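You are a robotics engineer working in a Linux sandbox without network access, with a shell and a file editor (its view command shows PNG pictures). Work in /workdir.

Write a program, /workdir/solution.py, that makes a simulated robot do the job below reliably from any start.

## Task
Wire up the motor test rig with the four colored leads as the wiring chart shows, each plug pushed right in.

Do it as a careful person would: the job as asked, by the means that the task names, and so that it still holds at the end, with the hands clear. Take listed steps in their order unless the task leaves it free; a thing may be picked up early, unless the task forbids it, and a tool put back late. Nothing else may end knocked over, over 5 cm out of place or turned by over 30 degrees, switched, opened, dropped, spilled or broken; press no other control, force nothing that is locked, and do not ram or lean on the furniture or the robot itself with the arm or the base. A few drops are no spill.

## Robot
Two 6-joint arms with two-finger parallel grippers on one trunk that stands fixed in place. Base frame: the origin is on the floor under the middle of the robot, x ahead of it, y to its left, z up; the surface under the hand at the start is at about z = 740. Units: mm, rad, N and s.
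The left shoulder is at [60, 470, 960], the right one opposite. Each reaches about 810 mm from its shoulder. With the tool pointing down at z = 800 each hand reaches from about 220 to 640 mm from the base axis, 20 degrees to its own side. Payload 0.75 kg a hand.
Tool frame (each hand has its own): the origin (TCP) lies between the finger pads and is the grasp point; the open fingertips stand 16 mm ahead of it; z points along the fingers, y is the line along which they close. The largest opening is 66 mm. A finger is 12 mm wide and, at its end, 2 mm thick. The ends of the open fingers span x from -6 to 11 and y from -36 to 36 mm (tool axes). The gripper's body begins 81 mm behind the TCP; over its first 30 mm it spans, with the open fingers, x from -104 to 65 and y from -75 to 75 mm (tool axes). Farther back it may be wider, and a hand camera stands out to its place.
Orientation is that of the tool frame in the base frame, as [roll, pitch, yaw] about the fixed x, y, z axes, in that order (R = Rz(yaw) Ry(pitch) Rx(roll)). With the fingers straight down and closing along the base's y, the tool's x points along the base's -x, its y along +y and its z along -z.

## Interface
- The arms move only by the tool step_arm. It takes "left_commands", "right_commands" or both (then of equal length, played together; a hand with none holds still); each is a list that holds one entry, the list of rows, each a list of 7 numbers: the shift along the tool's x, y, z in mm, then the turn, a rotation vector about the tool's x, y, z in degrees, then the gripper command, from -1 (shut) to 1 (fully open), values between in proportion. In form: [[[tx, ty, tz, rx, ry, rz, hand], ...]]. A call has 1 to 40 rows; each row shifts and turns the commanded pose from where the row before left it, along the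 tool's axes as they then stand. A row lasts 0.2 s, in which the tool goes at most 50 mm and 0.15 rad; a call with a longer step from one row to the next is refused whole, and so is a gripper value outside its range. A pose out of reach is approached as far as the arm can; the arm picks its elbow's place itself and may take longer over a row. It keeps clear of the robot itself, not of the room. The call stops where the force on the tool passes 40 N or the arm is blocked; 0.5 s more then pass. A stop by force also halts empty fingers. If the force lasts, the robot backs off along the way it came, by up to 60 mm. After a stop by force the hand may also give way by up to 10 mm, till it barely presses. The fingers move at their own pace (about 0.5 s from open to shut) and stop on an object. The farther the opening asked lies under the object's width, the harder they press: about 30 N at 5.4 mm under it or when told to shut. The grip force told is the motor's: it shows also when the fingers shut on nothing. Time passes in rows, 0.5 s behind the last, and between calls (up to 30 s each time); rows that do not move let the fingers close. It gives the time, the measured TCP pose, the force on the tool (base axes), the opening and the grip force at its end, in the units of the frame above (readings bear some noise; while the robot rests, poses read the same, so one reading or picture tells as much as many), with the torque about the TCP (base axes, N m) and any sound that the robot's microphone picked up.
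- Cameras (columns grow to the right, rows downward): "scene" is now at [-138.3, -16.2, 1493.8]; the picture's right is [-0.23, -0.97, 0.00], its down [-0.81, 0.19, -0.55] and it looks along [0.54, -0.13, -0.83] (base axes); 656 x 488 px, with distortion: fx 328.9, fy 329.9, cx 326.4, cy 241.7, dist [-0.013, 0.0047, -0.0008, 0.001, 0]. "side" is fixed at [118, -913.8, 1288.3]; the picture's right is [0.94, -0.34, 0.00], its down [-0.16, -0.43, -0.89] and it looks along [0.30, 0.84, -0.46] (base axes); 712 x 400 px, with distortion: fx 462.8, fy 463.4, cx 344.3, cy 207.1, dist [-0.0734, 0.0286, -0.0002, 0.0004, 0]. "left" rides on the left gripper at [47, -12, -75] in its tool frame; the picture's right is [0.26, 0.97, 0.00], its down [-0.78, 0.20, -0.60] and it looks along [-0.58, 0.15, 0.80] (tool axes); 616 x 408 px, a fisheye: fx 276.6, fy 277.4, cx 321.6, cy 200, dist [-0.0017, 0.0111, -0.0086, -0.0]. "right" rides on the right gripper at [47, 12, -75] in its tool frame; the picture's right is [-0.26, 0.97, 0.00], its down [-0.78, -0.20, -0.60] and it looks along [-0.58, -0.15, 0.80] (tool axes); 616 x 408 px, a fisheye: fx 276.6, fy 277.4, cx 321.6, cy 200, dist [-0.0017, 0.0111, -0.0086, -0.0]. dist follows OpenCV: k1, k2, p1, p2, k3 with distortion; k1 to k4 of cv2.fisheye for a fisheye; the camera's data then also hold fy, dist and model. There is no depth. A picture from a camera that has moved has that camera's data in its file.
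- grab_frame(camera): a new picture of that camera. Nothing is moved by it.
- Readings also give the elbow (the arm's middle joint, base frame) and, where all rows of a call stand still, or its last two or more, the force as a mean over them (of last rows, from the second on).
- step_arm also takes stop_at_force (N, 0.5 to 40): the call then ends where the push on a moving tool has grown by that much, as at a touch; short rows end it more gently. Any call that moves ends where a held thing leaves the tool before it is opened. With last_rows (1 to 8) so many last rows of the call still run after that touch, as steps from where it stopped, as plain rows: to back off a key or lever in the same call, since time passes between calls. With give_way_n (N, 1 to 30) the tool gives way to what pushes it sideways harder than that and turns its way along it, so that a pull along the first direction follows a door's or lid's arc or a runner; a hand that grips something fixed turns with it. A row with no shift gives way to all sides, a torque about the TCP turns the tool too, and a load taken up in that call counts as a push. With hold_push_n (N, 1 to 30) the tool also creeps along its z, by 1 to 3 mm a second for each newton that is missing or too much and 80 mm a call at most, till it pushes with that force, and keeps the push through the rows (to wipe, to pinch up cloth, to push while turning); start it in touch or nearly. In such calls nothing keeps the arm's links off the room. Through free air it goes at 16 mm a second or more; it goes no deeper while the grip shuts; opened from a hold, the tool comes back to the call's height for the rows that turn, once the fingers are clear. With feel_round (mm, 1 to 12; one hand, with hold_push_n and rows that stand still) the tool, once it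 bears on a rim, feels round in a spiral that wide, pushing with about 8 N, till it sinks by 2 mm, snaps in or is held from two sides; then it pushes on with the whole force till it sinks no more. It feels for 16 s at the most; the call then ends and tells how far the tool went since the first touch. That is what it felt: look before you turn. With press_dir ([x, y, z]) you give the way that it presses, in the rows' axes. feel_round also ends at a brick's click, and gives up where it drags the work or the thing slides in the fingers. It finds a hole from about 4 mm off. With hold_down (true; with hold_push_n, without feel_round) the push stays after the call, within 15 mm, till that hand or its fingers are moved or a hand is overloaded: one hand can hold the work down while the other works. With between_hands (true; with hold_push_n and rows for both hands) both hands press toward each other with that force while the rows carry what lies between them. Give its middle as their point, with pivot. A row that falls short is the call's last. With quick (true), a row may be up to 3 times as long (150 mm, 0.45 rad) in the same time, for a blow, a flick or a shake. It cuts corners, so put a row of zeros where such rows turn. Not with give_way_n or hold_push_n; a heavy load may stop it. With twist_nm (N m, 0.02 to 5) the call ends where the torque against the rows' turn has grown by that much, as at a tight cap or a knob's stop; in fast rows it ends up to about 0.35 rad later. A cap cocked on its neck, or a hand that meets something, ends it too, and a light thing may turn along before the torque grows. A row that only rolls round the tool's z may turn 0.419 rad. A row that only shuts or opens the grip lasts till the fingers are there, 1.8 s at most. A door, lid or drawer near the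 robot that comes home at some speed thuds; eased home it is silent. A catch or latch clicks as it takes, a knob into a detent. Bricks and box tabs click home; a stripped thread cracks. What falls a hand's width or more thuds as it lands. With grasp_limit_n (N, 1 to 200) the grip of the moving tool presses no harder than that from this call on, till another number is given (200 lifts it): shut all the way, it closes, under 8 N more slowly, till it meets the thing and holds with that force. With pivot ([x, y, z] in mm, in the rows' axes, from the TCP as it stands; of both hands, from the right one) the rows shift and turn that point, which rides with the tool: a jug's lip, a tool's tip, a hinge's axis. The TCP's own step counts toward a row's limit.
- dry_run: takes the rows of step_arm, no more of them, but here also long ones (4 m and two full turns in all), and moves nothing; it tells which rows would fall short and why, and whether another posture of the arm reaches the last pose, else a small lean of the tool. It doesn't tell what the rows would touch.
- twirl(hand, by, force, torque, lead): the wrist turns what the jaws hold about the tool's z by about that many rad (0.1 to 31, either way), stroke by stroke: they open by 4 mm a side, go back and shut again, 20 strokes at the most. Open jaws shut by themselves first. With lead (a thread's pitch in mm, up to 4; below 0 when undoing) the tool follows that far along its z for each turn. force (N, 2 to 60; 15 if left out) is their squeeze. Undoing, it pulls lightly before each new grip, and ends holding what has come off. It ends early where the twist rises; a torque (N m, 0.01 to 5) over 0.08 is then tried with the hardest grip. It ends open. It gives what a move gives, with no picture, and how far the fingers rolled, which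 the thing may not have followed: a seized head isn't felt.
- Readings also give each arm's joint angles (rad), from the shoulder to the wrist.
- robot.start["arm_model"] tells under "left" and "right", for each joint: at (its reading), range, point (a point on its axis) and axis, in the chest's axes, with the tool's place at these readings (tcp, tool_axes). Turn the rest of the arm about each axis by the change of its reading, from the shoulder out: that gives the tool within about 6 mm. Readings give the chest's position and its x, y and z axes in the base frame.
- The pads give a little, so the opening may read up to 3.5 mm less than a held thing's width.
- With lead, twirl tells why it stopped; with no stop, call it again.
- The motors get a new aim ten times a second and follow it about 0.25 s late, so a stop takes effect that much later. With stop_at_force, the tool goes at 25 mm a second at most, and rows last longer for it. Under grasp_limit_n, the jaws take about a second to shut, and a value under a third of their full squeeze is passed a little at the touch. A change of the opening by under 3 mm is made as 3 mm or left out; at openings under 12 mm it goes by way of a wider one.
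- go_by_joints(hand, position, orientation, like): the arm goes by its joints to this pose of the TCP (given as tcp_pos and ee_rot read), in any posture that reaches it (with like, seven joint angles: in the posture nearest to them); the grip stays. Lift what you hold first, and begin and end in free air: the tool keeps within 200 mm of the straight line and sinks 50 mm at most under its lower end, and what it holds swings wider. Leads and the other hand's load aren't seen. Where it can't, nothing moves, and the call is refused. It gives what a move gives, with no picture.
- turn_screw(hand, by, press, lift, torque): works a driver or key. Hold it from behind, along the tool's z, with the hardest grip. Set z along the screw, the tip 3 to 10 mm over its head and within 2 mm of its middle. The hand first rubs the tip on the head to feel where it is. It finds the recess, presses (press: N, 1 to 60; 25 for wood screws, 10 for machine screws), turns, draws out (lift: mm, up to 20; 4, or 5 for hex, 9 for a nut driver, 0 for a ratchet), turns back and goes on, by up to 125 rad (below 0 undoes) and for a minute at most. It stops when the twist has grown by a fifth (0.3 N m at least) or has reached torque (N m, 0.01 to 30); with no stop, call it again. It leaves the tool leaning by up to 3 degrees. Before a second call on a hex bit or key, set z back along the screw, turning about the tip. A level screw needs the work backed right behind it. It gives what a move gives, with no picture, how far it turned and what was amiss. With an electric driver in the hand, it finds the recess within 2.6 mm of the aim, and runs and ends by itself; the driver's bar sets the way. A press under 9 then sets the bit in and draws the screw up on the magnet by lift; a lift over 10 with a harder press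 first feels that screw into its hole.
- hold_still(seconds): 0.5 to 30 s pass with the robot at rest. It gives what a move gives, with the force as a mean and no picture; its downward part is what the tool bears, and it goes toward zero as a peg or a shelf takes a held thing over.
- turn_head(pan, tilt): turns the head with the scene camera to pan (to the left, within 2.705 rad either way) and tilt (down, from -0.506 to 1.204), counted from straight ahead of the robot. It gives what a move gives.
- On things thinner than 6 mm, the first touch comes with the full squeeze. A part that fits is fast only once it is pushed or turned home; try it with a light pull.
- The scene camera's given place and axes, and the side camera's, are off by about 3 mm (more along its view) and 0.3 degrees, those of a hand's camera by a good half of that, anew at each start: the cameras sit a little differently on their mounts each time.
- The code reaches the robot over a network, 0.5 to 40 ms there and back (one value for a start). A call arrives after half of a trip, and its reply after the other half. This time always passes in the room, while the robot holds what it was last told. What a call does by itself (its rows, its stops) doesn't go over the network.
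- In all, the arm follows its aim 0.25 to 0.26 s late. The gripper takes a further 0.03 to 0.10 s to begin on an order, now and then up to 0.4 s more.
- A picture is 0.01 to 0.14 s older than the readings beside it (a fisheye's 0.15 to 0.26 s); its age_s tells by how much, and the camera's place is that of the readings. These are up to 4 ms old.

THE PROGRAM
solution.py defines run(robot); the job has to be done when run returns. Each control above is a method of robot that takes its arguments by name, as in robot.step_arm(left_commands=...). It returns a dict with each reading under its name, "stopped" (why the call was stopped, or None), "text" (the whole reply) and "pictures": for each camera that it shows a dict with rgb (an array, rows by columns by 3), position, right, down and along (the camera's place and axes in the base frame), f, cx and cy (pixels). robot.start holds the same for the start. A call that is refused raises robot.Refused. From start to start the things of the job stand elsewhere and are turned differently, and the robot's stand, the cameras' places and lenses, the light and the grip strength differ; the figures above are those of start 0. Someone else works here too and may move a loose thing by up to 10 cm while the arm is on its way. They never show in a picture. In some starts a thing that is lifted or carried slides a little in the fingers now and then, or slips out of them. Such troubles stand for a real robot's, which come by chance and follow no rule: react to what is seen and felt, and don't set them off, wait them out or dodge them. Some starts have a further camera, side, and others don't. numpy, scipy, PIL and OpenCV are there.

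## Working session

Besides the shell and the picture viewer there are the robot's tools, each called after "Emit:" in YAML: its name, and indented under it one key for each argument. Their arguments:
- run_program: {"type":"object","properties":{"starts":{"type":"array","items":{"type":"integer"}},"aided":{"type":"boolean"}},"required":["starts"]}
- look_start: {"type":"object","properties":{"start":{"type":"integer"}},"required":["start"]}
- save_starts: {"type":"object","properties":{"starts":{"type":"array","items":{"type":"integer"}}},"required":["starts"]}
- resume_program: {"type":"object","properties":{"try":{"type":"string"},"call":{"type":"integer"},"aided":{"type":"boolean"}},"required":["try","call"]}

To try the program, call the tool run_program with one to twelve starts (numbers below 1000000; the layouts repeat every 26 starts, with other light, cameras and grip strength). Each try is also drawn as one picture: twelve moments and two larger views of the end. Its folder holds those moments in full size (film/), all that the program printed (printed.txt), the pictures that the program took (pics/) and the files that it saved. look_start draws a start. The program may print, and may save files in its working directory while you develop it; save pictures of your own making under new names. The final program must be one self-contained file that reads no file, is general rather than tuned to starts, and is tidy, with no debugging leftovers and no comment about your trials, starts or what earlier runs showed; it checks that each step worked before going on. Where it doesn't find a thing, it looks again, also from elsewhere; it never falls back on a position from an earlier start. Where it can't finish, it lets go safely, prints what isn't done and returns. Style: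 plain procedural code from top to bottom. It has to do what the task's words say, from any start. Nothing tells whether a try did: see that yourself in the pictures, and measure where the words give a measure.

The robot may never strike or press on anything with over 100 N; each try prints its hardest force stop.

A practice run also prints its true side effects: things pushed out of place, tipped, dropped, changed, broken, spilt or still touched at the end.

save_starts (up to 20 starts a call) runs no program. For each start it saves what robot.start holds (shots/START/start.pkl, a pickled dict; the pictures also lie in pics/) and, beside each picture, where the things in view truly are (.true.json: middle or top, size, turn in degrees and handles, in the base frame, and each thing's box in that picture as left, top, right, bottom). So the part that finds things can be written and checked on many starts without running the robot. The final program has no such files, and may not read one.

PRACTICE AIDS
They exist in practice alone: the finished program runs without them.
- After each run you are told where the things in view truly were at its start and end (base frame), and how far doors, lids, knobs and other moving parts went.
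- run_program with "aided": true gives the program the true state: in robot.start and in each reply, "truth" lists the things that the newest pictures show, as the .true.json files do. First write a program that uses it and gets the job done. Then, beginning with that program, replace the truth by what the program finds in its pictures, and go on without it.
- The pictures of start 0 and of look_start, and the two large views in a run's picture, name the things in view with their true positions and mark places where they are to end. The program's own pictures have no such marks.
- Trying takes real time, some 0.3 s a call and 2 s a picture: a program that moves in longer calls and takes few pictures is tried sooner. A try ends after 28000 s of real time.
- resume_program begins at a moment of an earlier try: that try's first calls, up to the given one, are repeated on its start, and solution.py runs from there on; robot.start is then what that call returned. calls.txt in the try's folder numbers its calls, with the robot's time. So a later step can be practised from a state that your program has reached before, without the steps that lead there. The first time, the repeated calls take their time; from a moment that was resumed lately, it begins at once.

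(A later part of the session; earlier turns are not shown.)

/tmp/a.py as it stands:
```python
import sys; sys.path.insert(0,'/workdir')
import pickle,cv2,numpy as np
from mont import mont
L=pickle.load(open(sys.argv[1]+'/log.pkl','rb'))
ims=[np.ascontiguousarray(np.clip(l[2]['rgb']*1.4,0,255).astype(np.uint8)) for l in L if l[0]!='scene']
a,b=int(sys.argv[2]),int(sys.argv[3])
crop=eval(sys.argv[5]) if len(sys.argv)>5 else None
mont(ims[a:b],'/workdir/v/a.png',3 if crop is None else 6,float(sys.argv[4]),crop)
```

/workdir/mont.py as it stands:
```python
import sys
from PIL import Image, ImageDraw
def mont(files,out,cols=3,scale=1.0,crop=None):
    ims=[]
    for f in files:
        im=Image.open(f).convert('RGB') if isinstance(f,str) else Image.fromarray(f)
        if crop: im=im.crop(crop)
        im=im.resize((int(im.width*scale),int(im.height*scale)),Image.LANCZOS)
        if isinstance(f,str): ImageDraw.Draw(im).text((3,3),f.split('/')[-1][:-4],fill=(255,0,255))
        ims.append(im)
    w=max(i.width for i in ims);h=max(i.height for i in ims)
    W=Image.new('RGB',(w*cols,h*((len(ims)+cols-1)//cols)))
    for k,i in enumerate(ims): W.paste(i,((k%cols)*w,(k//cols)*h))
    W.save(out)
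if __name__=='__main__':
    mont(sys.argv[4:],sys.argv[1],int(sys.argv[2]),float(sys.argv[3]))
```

```bash
cd /workdir && cat slide.py && python slide.py 035 | cut -c1-200 | head -120
```

```text
"per push episode: box slide, true depth trace: python slide.py RUN"
import re,glob,sys,numpy as np
for f in sorted(glob.glob(f'runs/{sys.argv[1]}*/dbg.txt')):
    L=open(f).read().split('\n'); sock=None; i=0
    while i<len(L):
        l=L[i]
        if l.startswith('   box'): sock=l[7:].split('[')[0].strip()
        if l.startswith('   kind'):
            k=l.split(); j=i+1; rows=[]; H=''; snap=''
            while j<len(L) and L[j].startswith(('     push','   !','   down','   hold','   path')):
                m=re.match(r' +push (\d+) \[(.*?)\] \[(.*?)\] T \[(.*?)\] y(-?\d+) p(-?\d+) box\[(.*?)\](-?\d+)',L[j])
                if m: rows.append((int(m[1]),np.array(m[3].split(),float),np.array(m[4].split(),float),int(m[5]),int(m[6]),np.array(m[7].split(),float),int(m[8])))
                if 'hold' in L[j]: H='H'
                if 'snap' in L[j]: snap='SNAP'
                j+=1
            if rows:
                print(f[14:-8].rjust(2),sock.ljust(5),'K'+k[1]+k[-1][0],H.ljust(1),snap.ljust(4),'slide %2.0f %+3d'%(np.linalg.norm(rows[-1][5]-rows[0][5]),rows[-1][6]-rows[0][6]),' '.join('%d:%.0f/%.0f'%(r[0],r[2][0],-r[1][0]) for r in rows[-7:]), 'F',rows[-1][1][1:],'y%d p%d'%rows[-1][3:5])
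        i+=1
 0 OUT B K0r H SNAP slide  1  +1 5:12/8 7:13/9 9:13/14 11:14/14 13:14/16 15:16/13 15:18/12 F [-1.  -2.4] y0 p-1
 0 M1    K1r   SNAP slide  0  +0 7:10/7 7:11/10 7:12/13 9:13/14 11:13/15 13:15/15 13:18/13 F [-0.5 -0.5] y0 p0
 0 M2    K2r        slide 11  +4 9:13/7 11:14/7 11:14/10 11:14/10 13:14/8 13:14/11 13:13/10 F [-0.2 -6.7] y-2 p-3
 0 M2    K0r   SNAP slide  0  +0 5:13/14 7:13/14 9:14/17 11:14/17 13:16/15 13:18/11 F [ 0.2 -3.8] y0 p-1
 0 OUT A K1r        slide  9  +3 7:10/5 7:12/8 7:12/11 9:13/12 11:14/11 11:12/14 11:12/12 F [-2.9 -4.1] y-3 p-1
 0 OUT A K2r        slide 10  +3 5:13/8 7:13/10 9:14/13 9:13/12 9:13/12 9:14/13 9:14/12 F [-4.2 -1. ] y-1 p-1
 0 OUT A K0r   SNAP slide  5  +3 7:13/12 9:14/13 11:14/15 13:14/16 15:14/16 15:15/16 15:18/13 F [-2.4 -2.9] y-1 p0
 0 -     K1l   SNAP slide  4  -2 7:12/7 7:12/11 9:12/14 11:13/14 13:14/18 15:13/21 15:17/17 F [ 3.7 -1.6] y2 p-1
 0 IN-   K2r        slide 11  -4 9:12/10 9:12/10 9:10/12 11:11/8 11:11/12 11:12/9 11:11/8 F [ 2.2 -3.7] y2 p-3
 0 IN-   K0r   SNAP slide  1  -1 5:12/15 7:13/17 9:13/18 11:14/19 13:17/14 F [-1.5 -3.6] y2 p1
 1 IN+   K0l H SNAP slide  0  +0 5:11/7 5:12/8 7:12/12 9:13/12 11:14/16 11:14/18 13:17/14 F [ 3.3 -2.2] y-1 p0
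 1 +     K1r   SNAP slide  1  +1 5:10/-1 5:12/2 7:13/0 7:13/-2 9:14/7 9:14/5 11:16/3 F [13.4 -7.1] y1 p-1
 1 OUT B K2r H SNAP slide  0  +0 7:4/5 9:6/6 9:10/5 9:11/8 9:12/6 11:14/9 11:17/7 F [-0.9 -4.8] y1 p0
 1 M1    K0r   SNAP slide  1  -1 7:13/6 7:13/5 9:14/4 11:14/10 13:13/14 13:16/5 13:18/8 F [ 2.  -7.4] y1 p-1
 1 -     K1l   SNAP slide  0  +0 5:12/7 5:12/7 7:12/10 9:14/10 11:14/14 11:14/14 13:18/11 F [ 1.6 -2.4] y0 p-1
 1 IN-   K2l H SNAP slide  0  +0 5:11/-0 5:11/2 7:12/2 7:13/4 9:13/4 11:17/1 F [-11.6   0.9] y1 p0
 1 M2    K0r   SNAP slide  1  +1 5:11/6 5:12/7 7:13/12 9:13/11 9:13/15 11:14/16 13:17/8 F [-1.7 -3. ] y0 p1
 1 OUT A K1r        slide 10  +2 7:12/3 7:13/5 9:13/5 9:13/4 9:14/6 9:14/4 9:13/6 F [ 3.8 -3.4] y-2 p0
 1 OUT A K2r        slide  8  +3 5:13/5 7:14/8 9:13/12 9:13/11 9:14/10 9:14/8 F [-1.  -3.4] y-2 p-1
12 IN+   K2l H SNAP slide  0  +0 7:11/-2 7:11/7 9:12/6 9:13/5 9:14/7 11:14/13 13:19/10 F [-3.6  1.2] y0 p-3
12 +     K0r   SNAP slide  1  +1 7:10/8 7:12/10 7:13/11 7:13/13 9:13/17 11:14/11 13:18/12 F [-2.7 -1.2] y1 p0
12 OUT B K1r H SNAP slide  0  +0 9:10/10 9:11/9 11:11/10 13:12/14 13:13/16 15:13/15 17:18/12 F [ 2.1 -5.1] y0 p-3
12 M1    K2r   SNAP slide  0  +1 7:-17/5 7:-20/2 7:-13/8 7:-17/10 9:-20/12 11:-15/8 11:-14/13 F [ 0.3 -0.5] y93 p-1
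12 -     K0l   SNAP slide  1  +0 5:7/7 7:11/3 7:11/8 7:12/10 9:13/14 11:14/13 11:17/13 F [4.9 3.6] y0 p1
12 IN-   K1r        slide 10  -1 11:12/18 13:13/14 13:14/17 13:12/17 13:14/21 15:14/16 15:14/19 F [-3.6  2.5] y2 p0
12 IN-   K2r        slide  1  +0 5:13/4 7:14/6 9:13/8 F [-0.4 -6.2] y0 p-1
12 IN-   K0r        slide 14  +0 9:12/12 11:13/12 13:14/14 15:14/18 15:14/14 15:14/14 15:16/10 F [-0.9 -4.7] y0 p0
12 M2    K1r   SNAP slide  3  +1 5:11/4 7:11/4 9:12/5 11:12/3 13:13/10 13:14/8 13:18/2 F [  1.7 -12.1] y0 p-1
12 OUT A K2r        slide 13  +3 7:10/5 7:12/7 7:12/13 7:12/13 9:11/8 9:11/12 9:11/10 F [-2.6 -0.6] y-2 p-2
12 OUT A K0r   SNAP slide  4  +2 7:12/13 9:13/17 11:13/17 13:14/18 13:13/19 13:15/15 13:17/13 F [-2.5 -0.9] y-1 p-1
12 IN-   K1r   SNAP slide  0  +0 5:18/3 F [ 1.9 -9.4] y-1 p1
15 OUT B K0r H SNAP slide  0  +0 5:5/6 7:6/9 9:11/7 9:12/12 9:13/13 11:13/16 13:19/13 F [-6.  -2.5] y2 p-2
15 M1    K1r   SNAP slide  1  +0 5:11/2 5:12/4 5:13/7 7:13/10 9:14/11 11:14/15 13:17/6 F [  2.6 -10.6] y1 p0
15 IN+   K2l H SNAP slide  0  +0 5:11/6 5:12/6 5:12/4 7:13/5 7:13/5 9:16/5 F [-3.7 -0.7] y0 p-3
15 +     K0l   SNAP slide  0  +0 7:11/3 7:12/9 7:13/4 9:13/10 11:14/13 13:17/8 13:18/11 F [ 0.1 -5.8] y0 p-1
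15 -     K1l   SNAP slide  0  +0 5:13/16 7:13/9 9:14/14 11:15/13 13:16/12 13:19/15 F [1.8 0.4] y0 p-1
15 IN-   K2l H      slide  2  -1 13:12/8 15:12/14 15:12/15 15:12/13 17:12/13 17:13/16 17:13/13 F [-3.7 -1.2] y2 p-2
15 M2    K0r   SNAP slide  1  +1 5:9/4 5:11/5 5:11/10 7:13/10 7:13/12 9:17/11 F [-2.7  0.2] y1 p0
15 OUT A K1r        slide  9  +3 9:14/5 11:14/7 11:14/7 11:13/10 11:14/4 11:14/11 11:14/3 F [14.4 -2.6] y-2 p0
15 OUT A K2r H SNAP slide  0  +0 5:13/8 7:13/8 9:14/11 11:14/13 13:17/12 F [-9.3 -8.5] y1 p-2
19 M1    K2r   SNAP slide  1  -1 5:11/3 5:11/5 7:12/10 9:13/11 11:14/12 11:16/10 11:18/8 F [-1.8 -8.5] y2 p-1
19 OUT B K0r H      slide  0  +0 5:4/7 7:5/6 9:6/11 9:7/11 F [-3.2 -0.2] y2 p5
19 OUT B K1r   SNAP slide  0  +0 7:5/2 7:6/6 7:10/2 7:12/5 7:13/6 9:14/7 11:18/5 F [ 5.4 -5. ] y1 p0
19 IN+   K2l H SNAP slide  0  +0 5:5/4 7:10/-0 7:13/6 7:13/9 7:14/10 9:18/5 F [-1.4 -1.1] y0 p-1
19 +     K0l   SNAP slide  1  +0 5:11/6 7:12/8 9:12/9 11:13/10 13:16/8 13:17/8 F [-0.7 -6.5] y0 p0
19 M2    K1r   SNAP slide  4  +3 9:-23/4 11:-23/8 11:-15/2 11:-10/10 11:4/11 13:-4/14 13:16/4 F [ 4.6 -8.9] y-22 p0
19 OUT A K2l        slide 13  +6 7:6/2 7:6/3 7:5/3 7:4/4 7:4/3 7:5/1 7:4/1 F [-5.3  5.4] y-5 p-12
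21 +     K2l   SNAP slide  1  +0 7:6/6 7:7/8 9:11/5 9:12/7 9:13/8 9:14/10 11:17/6 F [-5.6 -2.1] y0 p-1
21 IN+   K0l H SNAP slide  0  +0 5:7/12 7:11/9 7:13/13 7:14/15 7:14/14 9:14/17 11:17/16 F [7.8 0.9] y-1 p0
21 M1    K1r   SNAP slide  1  +0 5:6/1 7:12/-2 7:13/2 7:13/1 9:14/7 11:13/8 13:16/6 F [ 9.3 -6.9] y1 p-1
21 OUT B K2r H      slide  6  +3 13:11/14 13:11/14 13:11/12 13:11/16 15:13/10 15:12/14 15:12/11 F [ 0.  -5.4] y-1 p-3
21 OUT B K0r        slide  4  +3 5:12/16 5:12/16 7:13/17 9:13/16 11:14/15 11:13/19 11:14/18 F [-6.5  2.1] y-2 p0
21 OUT B K1r H SNAP slide  0  +0 5:14/11 5:14/13 7:14/9 9:14/13 11:18/-2 F [ 5.8 -6.4] y0 p0
21 M2    K2r        slide 14  +3 9:11/9 11:11/13 13:11/14 15:12/15 15:12/16 15:11/12 15:11/12 F [-2.  -4.4] y-2 p-2
21 M2    K0r        slide  8  +5 9:14/9 11:12/13 11:14/14 11:13/14 11:14/14 13:14/17 13:14/17 F [-6.2 -2.9] y-2 p0
21 M2    K1r   SNAP slide  4  +2 5:13/8 7:13/9 9:14/8 11:14/14 13:16/10 13:17/6 F [ 3.2 -6.5] y-1 p-2
21 OUT A K2r        slide 10  +4 7:9/3 7:8/10 9:8/8 11:8/14 11:9/14 11:8/11 11:10/9 F [-1.  -3.2] y-2 p-4
21 OUT A K0r H SNAP slide  4  +2 9:12/17 11:14/18 13:13/18 15:14/14 15:13/17 15:16/14 15:17/17 F [-2.6  0.8] y-1 p-1
21 -     K1l   SNAP slide  0  +0 5:9/5 5:11/7 5:11/7 7:12/10 9:14/12 11:14/15 11:18/13 F [6.5 1.1] y0 p0
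21 IN-   K2r        slide 11  -3 11:10/10 11:10/12 11:10/9 13:10/10 13:10/13 13:11/8 13:10/14 F [-0.7 -7.4] y3 p-3
23 IN+   K1l H SNAP slide  0  +0 5:11/7 5:12/10 7:12/10 9:13/14 11:13/18 13:17/9 F [ 0.6 -5.5] y-1 p-1
23 +     K2l   SNAP slide  1  +1 5:11/3 5:12/1 5:13/6 7:14/5 7:14/8 9:16/4 9:18/4 F [-1.9 -8.3] y-1 p-2
23 OUT B K0r H SNAP slide  0  +0 5:6/11 7:10/8 7:12/9 7:12/15 9:13/16 11:14/18 13:18/15 F [-6.1  0.2] y1 p-1
23 M1    K1r   SNAP slide  0  +0 7:8/-4 7:11/1 7:12/6 7:12/7 9:13/12 11:14/9 11:17/1 F [ 8.4 -7.7] y1 p-1
23 -     K2l   SNAP slide  2  +0 5:12/3 7:12/5 9:13/10 11:13/10 11:15/10 11:15/10 11:17/9 F [ 0.6 -6.7] y0 p-2
23 IN-   K0l   SNAP slide  2  -1 7:13/12 9:14/14 9:14/15 9:14/18 11:14/18 11:16/14 11:18/14 F [ 5.6 -0.3] y1 p-1
23 OUT A K1l   SNAP slide  4  +1 7:14/15 9:14/18 11:13/19 11:14/16 11:14/18 11:16/13 11:18/16 F [ 7.8 -4.7] y-2 p0
23 M2    K2r        slide  8  +3 5:11/8 7:11/11 9:11/15 11:12/14 13:12/17 15:12/19 15:12/12 F [-0.  -2.5] y-2 p-2
23 M2    K0r   SNAP slide  0  +0 5:12/11 7:13/15 9:14/16 11:14/18 13:18/14 F [-4.   0.2] y1 p-1
 3 OUT B K2l H SNAP slide  0  +0 5:10/-2 5:11/-0 7:12/6 7:12/1 9:13/8 9:17/4 F [-4.7  3.4] y0 p-2
 3 IN+   K0l H SNAP slide  1  -1 5:12/12 5:12/10 7:12/10 9:12/14 11:13/18 13:14/16 15:16/12 F [-0.5 -1.8] y-1 p0
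 3 +     K1l   SNAP slide  0  +0 5:10/5 5:12/9 5:12/11 5:13/8 7:13/16 9:14/14 11:17/5 F [ 0.7 -3.1] y0 p0
 3 -     K2l        slide 11  -1 9:11/8 11:12/8 13:12/11 13:12/12 13:12/13 13:12/10 13:12/7 F [-1.1 -6.1] y1 p-3
 3 -     K0l        slide  8  -3 7:13/10 9:13/10 11:12/12 13:14/15 15:13/15 15:13/15 15:14/16 F [ 3.5 -3.7] y2 p-1
 3 -     K1l   SNAP slide  1  -1 5:13/7 7:13/11 9:13/10 11:14/14 13:14/17 15:16/13 15:18/16 F [4.3 0.1] y1 p-1
 3 M2    K2r        slide 14  +3 9:9/7 9:9/7 11:9/13 13:9/14 15:10/12 15:10/11 15:10/8 F [-4.2 -9.4] y-2 p-3
 4 M1    K2r        slide 11  -3 9:10/14 11:9/12 13:10/13 13:11/11 13:10/13 15:11/11 15:11/10 F [ 1.3 -7.9] y2 p-3
 4 M1    K0r   SNAP slide  2  -1 5:12/10 7:13/11 7:13/12 9:14/12 9:15/13 11:17/8 F [-1.3 -5.9] y0 p0
 4 OUT B K1r H SNAP slide  2  +1 7:12/3 9:13/7 9:14/8 11:13/9 11:14/11 13:14/9 13:18/7 F [  2.4 -10. ] y0 p-1
 4 +     K2l        slide 13  +4 9:14/7 11:13/8 11:14/10 11:14/8 11:14/7 11:14/9 11:14/8 F [-2.  -5.3] y-2 p-2
 4 +     K0l   SNAP slide  0  +0 5:14/9 7:14/10 9:14/12 11:14/12 13:16/10 13:19/14 F [ 0.2 -7.6] y0 p-1
 4 IN+   K1l H SNAP slide  0  +0 5:5/10 7:10/8 7:12/12 7:12/15 9:13/14 11:14/19 13:18/18 F [8.3 1.1] y1 p-2
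 4 IN-   K2r        slide 13  -4 9:13/8 9:12/9 9:12/6 9:12/7 9:12/8 9:12/9 9:12/8 F [ 1.3 -4. ] y2 p-1
 4 IN-   K0r   SNAP slide  1  -1 5:12/13 7:12/15 9:13/17 11:14/17 11:17/13 F [-5.8 -1.9] y1 p0
 4 M2    K1r   SNAP slide  2  +1 9:11/2 9:12/5 9:13/6 11:13/6 13:14/10 13:14/9 15:16/5 F [ 5.3 -7.9] y0 p-1
 6 OUT B K2r H SNAP slide  4  +3 11:13/14 13:13/13 13:14/16 13:14/13 13:14/14 13:13/16 13:17/11 F [-1.6 -4. ] y-1 p-1
 6 M2    K0r        slide  6  +5 9:13/8 9:12/9 11:14/11 13:14/13 13:14/14 13:15/15 15:14/16 F [-4.1 -0.7] y-3 p0
 6 M2    K1r   SNAP slide  1  +0 5:14/6 7:14/9 9:14/12 11:16/8 11:18/10 F [ 1.5 -4.6] y0 p-1
 6 M1    K2r        slide 13  -3 9:11/8 9:12/9 9:13/10 11:11/9 13:12/9 13:12/12 13:12/9 F [ 1.3 -7.1] y3 p-2
 6 M1    K0r   SNAP slide  0  +0 5:12/9 7:13/10 9:13/12 11:17/11 F [-1.8  1.5] y0 p0
 6 -     K1l   SNAP slide  0  +0 5:11/10 5:12/9 5:13/13 7:13/17 9:14/16 11:14/20 13:18/14 F [-0.3 -1.4] y0 p-1
 7 OUT B K2r H SNAP slide  0  +0 5:6/4 7:10/2 7:12/6 7:13/8 9:13/11 11:16/9 F [-0.5 -4.8] y1 p0
 7 M1    K0r   SNAP slide  0  +0 7:10/3 7:12/4 7:12/5 9:13/8 11:13/11 13:16/9 13:18/11 F [ 0.6 -4.1] y1 p0
 7 +     K1l   SNAP slide  0  +0 5:9/2 5:11/7 5:12/6 5:13/11 7:13/11 9:14/11 11:18/8 F [ 0.8 -2.5] y-2 p1
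 7 IN+   K2l H SNAP slide  0  +0 5:11/-1 5:11/1 5:12/1 7:13/3 9:14/3 11:18/3 F [-8.1  2.4] y0 p-2
 7 M2    K0r   SNAP slide  0  +0 5:6/7 7:11/5 7:12/9 7:13/10 9:13/13 11:14/15 13:18/14 F [-5.3 -0.3] y1 p1
 7 OUT A K1r        slide 11  +4 7:11/-2 7:13/6 7:14/7 9:14/7 11:13/9 11:14/8 11:14/12 F [-4.4 -5.4] y-2 p0
 7 OUT A K2r        slide 10  +1 5:14/9 7:14/10 9:14/11 9:13/8 9:13/10 9:13/9 F [-4.6 -6.7] y-1 p-1
 7 OUT A K0r   SNAP slide  1  +0 5:13/11 7:13/15 9:13/18 11:14/17 13:17/15 F [-5.6  0.2] y1 p0
 7 IN-   K1r        slide 10  +0 7:11/10 7:13/11 9:13/14 11:13/16 13:14/15 13:15/20 13:14/17 F [-5.7 -1.3] y1 p0
 7 IN-   K2r        slide  7  -2 7:13/5 9:14/5 9:13/7 11:13/8 11:13/7 11:13/6 11:14/6 F [ 5.2 -5.2] y2 p0
 7 IN-   K0r        slide  7  +0 13:13/17 15:12/21 17:13/21 17:13/20 17:13/21 17:13/22 17:13/22 F [-3.5  2.8] y2 p0
 7 IN-   K1r        slide  9  +2 7:11/7 9:11/10 11:12/10 13:12/15 13:13/15 15:14/19 15:14/14 F [ 0.1 -0. ] y1 p0
 7 IN-   K2r        slide  8  -1 7:13/5 9:14/8 11:13/7 13:14/10 13:14/12 13:14/8 13:14/5 F [ 6.5 -5.7] y2 p0
 7 IN-   K0r   SNAP slide  1  +0 5:12/10 7:12/10 9:12/15 11:12/16 13:14/20 15:15/15 15:17/17 F [-1.4  1.1] y1 p0
 7 -     K1l   SNAP slide  0  +0 5:7/10 7:10/6 7:12/10 7:13/11 9:13/14 11:14/16 13:18/11 F [ 1.5 -3.3] y0 p0
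 9 OUT B K0r H SNAP slide  0  +0 7:10/7 7:11/11 9:12/11 11:12/14 13:13/16 13:14/16 15:18/15 F [-3.  -2.1] y1 p-2
 9 M1    K1r   SNAP slide  0  +0 5:9/-0 5:11/2 5:12/2 7:12/3 9:13/6 11:14/8 13:18/5 F [ 8.9 -4.9] y2 p-2
 9 IN+   K2l H SNAP slide  0  +0 5:11/2 5:11/3 7:12/6 9:13/7 9:14/9 11:14/9 13:19/9 F [-1.4 -5.6] y0 p-3
 9 +     K0l   SNAP slide  0  +0 5:13/7 7:14/8 9:14/12 11:17/9 F [-0.1 -3.5] y0 p0
 9 M2    K1r   SNAP slide  0  +1 5:6/3 7:10/-2 7:12/3 7:13/5 9:14/6 11:14/10 13:18/6 F [ 6.2 -5.8] y0 p0
 9 OUT A K2r H      slide  0  +0 5:6/7 7:6/9 9:6/12 F [-11.6  -4.5] y-1 p-7
 9 OUT A K0r H      slide  0  +0 5:5/7 7:5/10 9:6/12 F [-5.9  0.8] y1 p6
 9 OUT A K1r   SNAP slide  0  +0 5:7/3 5:11/-1 5:12/0 5:12/7 7:13/3 9:13/13 11:18/7 F [ 9.6 -6.6] y-1 p-1
 9 -     K2l   SNAP slide  0  +0 5:9/1 5:11/4 5:12/5 5:12/5 7:13/5 7:14/7 9:17/6 F [ 0.3 -5.6] y0 p-3
 9 -     K0l        slide  7  -3 9:18/11 11:18/12 13:18/13 15:17/15 17:18/17 17:18/15 17:18/12 F [ 2.9 -3.3] y2 p-1
 9 IN-   K1l H SNAP slide  0  +0 9:9/10 9:11/9 9:12/14 9:13/10 11:13/10 13:14/17 15:18/15 F [ 2.9 -2.6] y-1 p-1
```

```bash
cd /workdir && cat exp/a.py | head -80; cat hold_study.py
```

```text
COUNT = [0]; LIMIT = 2500
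_push_home = push_home
def push_home(bot, rig, job):
    COUNT[0] += 1; job.kind = (COUNT[0] + int(bot.robot.start['left_tcp_pos'][0])) % 3
    print('   kind', job.kind, job.socket[1], job.hand)
    return _push_home(bot, rig, job)
_rock = rock
def rock(bot, job, push):
    kind = getattr(job, 'kind', 0); depth = pin_place(bot, job)[0]
    if kind == 0: return _rock(bot, job, push)
    if kind == 1:
        A = np.linspace(0, 2 * np.pi, 13)
        poses = [pin_pose(job, depth, job.aim, 0.03 * np.sin(a), 0.02 * np.sin(2 * a)) for a in A]
        return press_through(bot, job.hand, poses, push * job.R[:, 0])
    p, T = pressing(bot.arms[job.hand], *pin_pose(job, depth, job.aim + (0, -1.5)), (push - 2) * job.R[:, 0])
    return send(bot, job.hand, [(p + 6 * job.R @ [0, np.cos(a), np.sin(a)], T) for a in np.arange(1, 13) * np.pi / 4] + [(p, T)])
_survey = survey
def survey(bot, rig):
    if bot.reply['t'] > LIMIT: raise bot.robot.Refused('enough')
    return _survey(bot, rig)
import sys,time; sys.path.insert(0,'/tmp')
from h import *
import builtins
def holds(bot,rig,hand):
    foot,Q=rig.boxes['controller']; arm,side,out=bot.arms[hand],HANDS[hand],[]
    points=np.vstack([HAND_POINTS[HAND_POINTS[:,2]<-35],WRIST_POINTS])
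    spots=np.vstack([grid([72,92],[0,25,48],[98]),grid([24],[0,25,50,80],[82.2]),grid([65,105],[82],[82.2])])
    for (x,y,z),h,t,sp in itertools.product(spots,np.radians(range(-105,16,15)),(0.3,0.55,0.75,0.9,1.05,1.2),np.radians(range(-90,91,30))):
        T=tool_axes(side*h,t)@rot_z(sp); p=foot+Q@[x,side*y,z]-T@[2.5,0,17]
        if leeway(arm,p,T)<.05: continue
        room=min(leeway(arm,p+k*UP,T) for k in (0,-20,45))
        if room<.05: continue
        gap=clearance(rig,p,T,points)
        if gap>10: out.append(SimpleNamespace(p=p,R=T,body=body_of(arm,p,T)[::2],d=(x,y,round(np.degrees(h)),t,round(np.degrees(sp))),room=room,gap=gap,y=side*y))
    return out
for s in map(int,sys.argv[1:]):
    st=pickle.load(open(f'shots/{s}/start.pkl','rb')); bot=SimpleNamespace(arms={h:make_arm(st,h) for h in HANDS}); rig=rig_of(s)
    H={h:holds(bot,rig,h) for h in HANDS}; c=rig.boxes['controller']
    builtins.print(s,c[0][:2],round(np.degrees(heading_of(c[1]))),{h:len(H[h]) for h in H})
    for k in SOCKETS[3:5]:
        rig.filled=[x for x in SOCKETS if x!=k]; p,R=socket_pose(rig,k); o=[]
        for hand in HANDS:
            Hs=H[OTHER[hand]]
            if not Hs: continue
            B=np.array([h.body for h in Hs])
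            for roll in (0,.3,.6,.9):
                best=None
                for tilt in (.45,):
                    for r in {roll,-roll}:
                        home,T=seat_pose(p,R,tilt,r)
                        if strain(bot.arms[hand],rig,[(home,T)])>6: continue
                        g=cKDTree(body_of(bot.arms[hand],home,T)).query(B.reshape(-1,3),distance_upper_bound=90)[0].reshape(len(Hs),-1).min(1)
                        g=np.minimum(g,90); i=np.argmax(g+np.array([min(h.room,.2)*50 for h in Hs]))
                        if best is None or g[i]>best[0]: best=(g[i],r,Hs[i].d)
                o.append('%s%+.1f:%2.0f'%(hand[0],best[1],best[0])+(str(best[2]).replace(' ','').replace('np.float64','').replace('(','').replace(')','') if roll==.3 else '') if best else hand[0]+'-')
        builtins.print('    ',k[1].ljust(5),' '.join(o),flush=True)
```

```bash
cd /workdir && cp h_backup.py /tmp/h.py; cat h_backup.py; (timeout 500 python hold_study.py 0 12 19 21 > /tmp/hs1.txt 2>&1 & timeout 500 python hold_study.py 23 24 7 4 1 > /tmp/hs2.txt 2>&1; wait); cat /tmp/hs1.txt /tmp/hs2.txt
```

```text
import sys; sys.path.insert(0,'/workdir')
from lv import *
import cam0
from scipy.spatial.distance import cdist
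NAMES={'bench supply':'supply','speed controller':'controller','motor stand':'motor'}
def rig_of(s):
    boxes={}
    for t in cam0.truth(s):
        if t['name'] in NAMES:
            R=rot_z(np.radians(t['yaw']+90)); boxes[NAMES[t['name']]]=np.array([*t['centre'][:2],740.])-(59.5 if 'supply' in t['name'] else 65)*R[:,0],R
    if 'motor' not in boxes: boxes['motor']={7:(np.array([505,-250,740.]),rot_z(-.6)),16:(np.array([520,-200,740.]),rot_z(-.2))}[s]
    return SimpleNamespace(boxes=boxes,filled=[])

BODY=np.vstack([HAND_POINTS,grid([-30,30],np.linspace(-75,75,7),[-110]),grid(np.linspace(-115,-40,4),[-22,22],[-140]),grid([-30,30],[-30,30],[-140,-170,-200,-230])])
def holders(bot,rig,hand):
    p0,R=rig.boxes['controller']; arm=bot.arms[hand]; out=[]; sg=HANDS[hand]
    for x,y,h,t,r in itertools.product((20,65,108),(82,),np.radians(range(-100,41,20)),(.2,.4,.6,.8,1.,1.2),(-1.2,-.8,-.4,0,.4,.8,1.2)):
        T=tool_axes(h*sg,t)@rot_z(r); p=p0+R@[x,y*sg,82]-T@[2.5,0,17]
        l=min(leeway(arm,p,T),leeway(arm,p+50*UP,T))
        if l<0: continue
        c=clearance(rig,p,T,BODY[BODY[:,2]<-35]); P=BODY@T.T+p
        if c<12 or ((P-p0)@R)[:,0].max()>170: continue
        out.append((P,l,c,(x,round(np.degrees(h*sg)),t,r)))
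    return out
if __name__=='__main__':
  for s in range(26):
    st=pickle.load(open(f'shots/{s}/start.pkl','rb')); bot=SimpleNamespace(arms={h:make_arm(st,h) for h in HANDS}); rig=rig_of(s)
    o=[]; H={h:holders(bot,rig,h) for h in HANDS}
    for k in SOCKETS[2:6]:
        hand='left' if 'IN' in k[1] else 'right'; other='left' if hand=='right' else 'right'; p,R=socket_pose(rig,k); best=[]
        for t,r in itertools.product((.45,.62),(0,-.3*HANDS[hand],-.45*HANDS[hand])):
            T=tool_axes(heading_of(R),t,r); home=p-18*R[:,0]-T@[2.5,0,16]; c=strain(bot.arms[hand],rig,[(home,T),(home-50*R[:,0],T),(p+R@OVER_SOCKET,T)])
            if c>3: continue
            O=BODY@T.T+home
            for P,l,cl,d in H[other]:
                g=cdist(P,O).min(); best.append((min(g/100,.4+l*2,.3+cl/50)-.1*abs(r),round(g),round(cl),t,r,d))
        b=max(best,default=None); o.append('%3d %2d %.2f %5.2f %-20s'%(b[1:]) if b else '-')
    print('%2d'%s,'|'.join(o))
0 [519. -95.] 0 {'left': 92, 'right': 1091}
     IN-   l- l- l- l- r+0.0: 8 r+0.3:2324.0,80.0,-60,0.55,30 r- r-
     OUT A l- l- l- l- r+0.0:30 r+0.3:4824.0,80.0,-30,0.75,-30 r- r-
12 [534. -98.] 0 {'left': 40, 'right': 1044}
     IN-   l- l- l- l- r+0.0: 8 r+0.3: 924.0,80.0,-30,0.75,-90 r- r-
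     OUT A l- l- l- l- r+0.0:15 r+0.3:3324.0,80.0,-30,0.75,-90 r- r-
19 [534. 102.] 0 {'left': 1135, 'right': 58}
     IN-   l+0.0:29 l-0.3:6024.0,80.0,-45,0.75,60 l- l- r- r- r- r-
     OUT A l+0.0: 8 l-0.3:1124.0,80.0,-45,0.75,60 l- l- r- r- r- r-
21 [556.09 -62.4 ] 3 {'left': 86, 'right': 534}
     IN-   l- l- l- l- r+0.0: 9 r+0.3:1124.0,80.0,-30,0.75,90 r- r-
     OUT A l- l- l- l- r+0.0:15 r+0.3:4524.0,80.0,-30,0.55,-30 r- r-
23 [522.  50.] 0 {'left': 940, 'right': 222}
     IN-   l+0.0:27 l-0.3:5724.0,80.0,-60,0.55,90 l- l- r- r- r- r-
     OUT A l+0.0:11 l-0.3:1524.0,80.0,-45,0.55,-90 l- l- r- r+0.3:7124.0,80.0,-60,0.75,-90 r- r-
24 [534.  52.] 0 {'left': 727, 'right': 115}
     IN-   l+0.0:13 l-0.3:3224.0,80.0,-15,0.75,60 l- l- r- r- r- r-
     OUT A l+0.0: 7 l-0.3:1024.0,80.0,-15,0.75,60 l- l- r- r+0.3:5772.0,48.0,-60,0.55,-30 r- r-
7 [541.63 -42.95] -8 {'left': 133, 'right': 736}
     IN-   l- l-0.3:8872.0,48.0,-75,0.9,0 l- l- r- r+0.3:1124.0,80.0,-15,0.75,90 r- r-
     OUT A l- l- l- l- r+0.0:16 r+0.3:4324.0,80.0,-45,0.55,30 r- r-
4 [495.04 -90.27] 2 {'left': 148, 'right': 1082}
     IN-   l- l-0.3:83105.0,82.0,-60,0.3,0 l- l- r+0.0: 9 r+0.3:2372.0,48.0,-45,0.75,-30 r- r-
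     OUT A l- l- l- l- r+0.0:28 r+0.3:4424.0,80.0,-45,0.55,30 r- r-
1 [469.09 -84.6 ] -3 {'left': 187, 'right': 1381}
     IN-   l- l-0.3:9092.0,25.0,-90,0.75,30 l- l- r+0.0:10 r+0.3:3392.0,48.0,-45,0.75,-30 r- r-
     OUT A l- l- l- l- r+0.0:35 r+0.3:4792.0,48.0,-45,0.75,-30 r- r-
```

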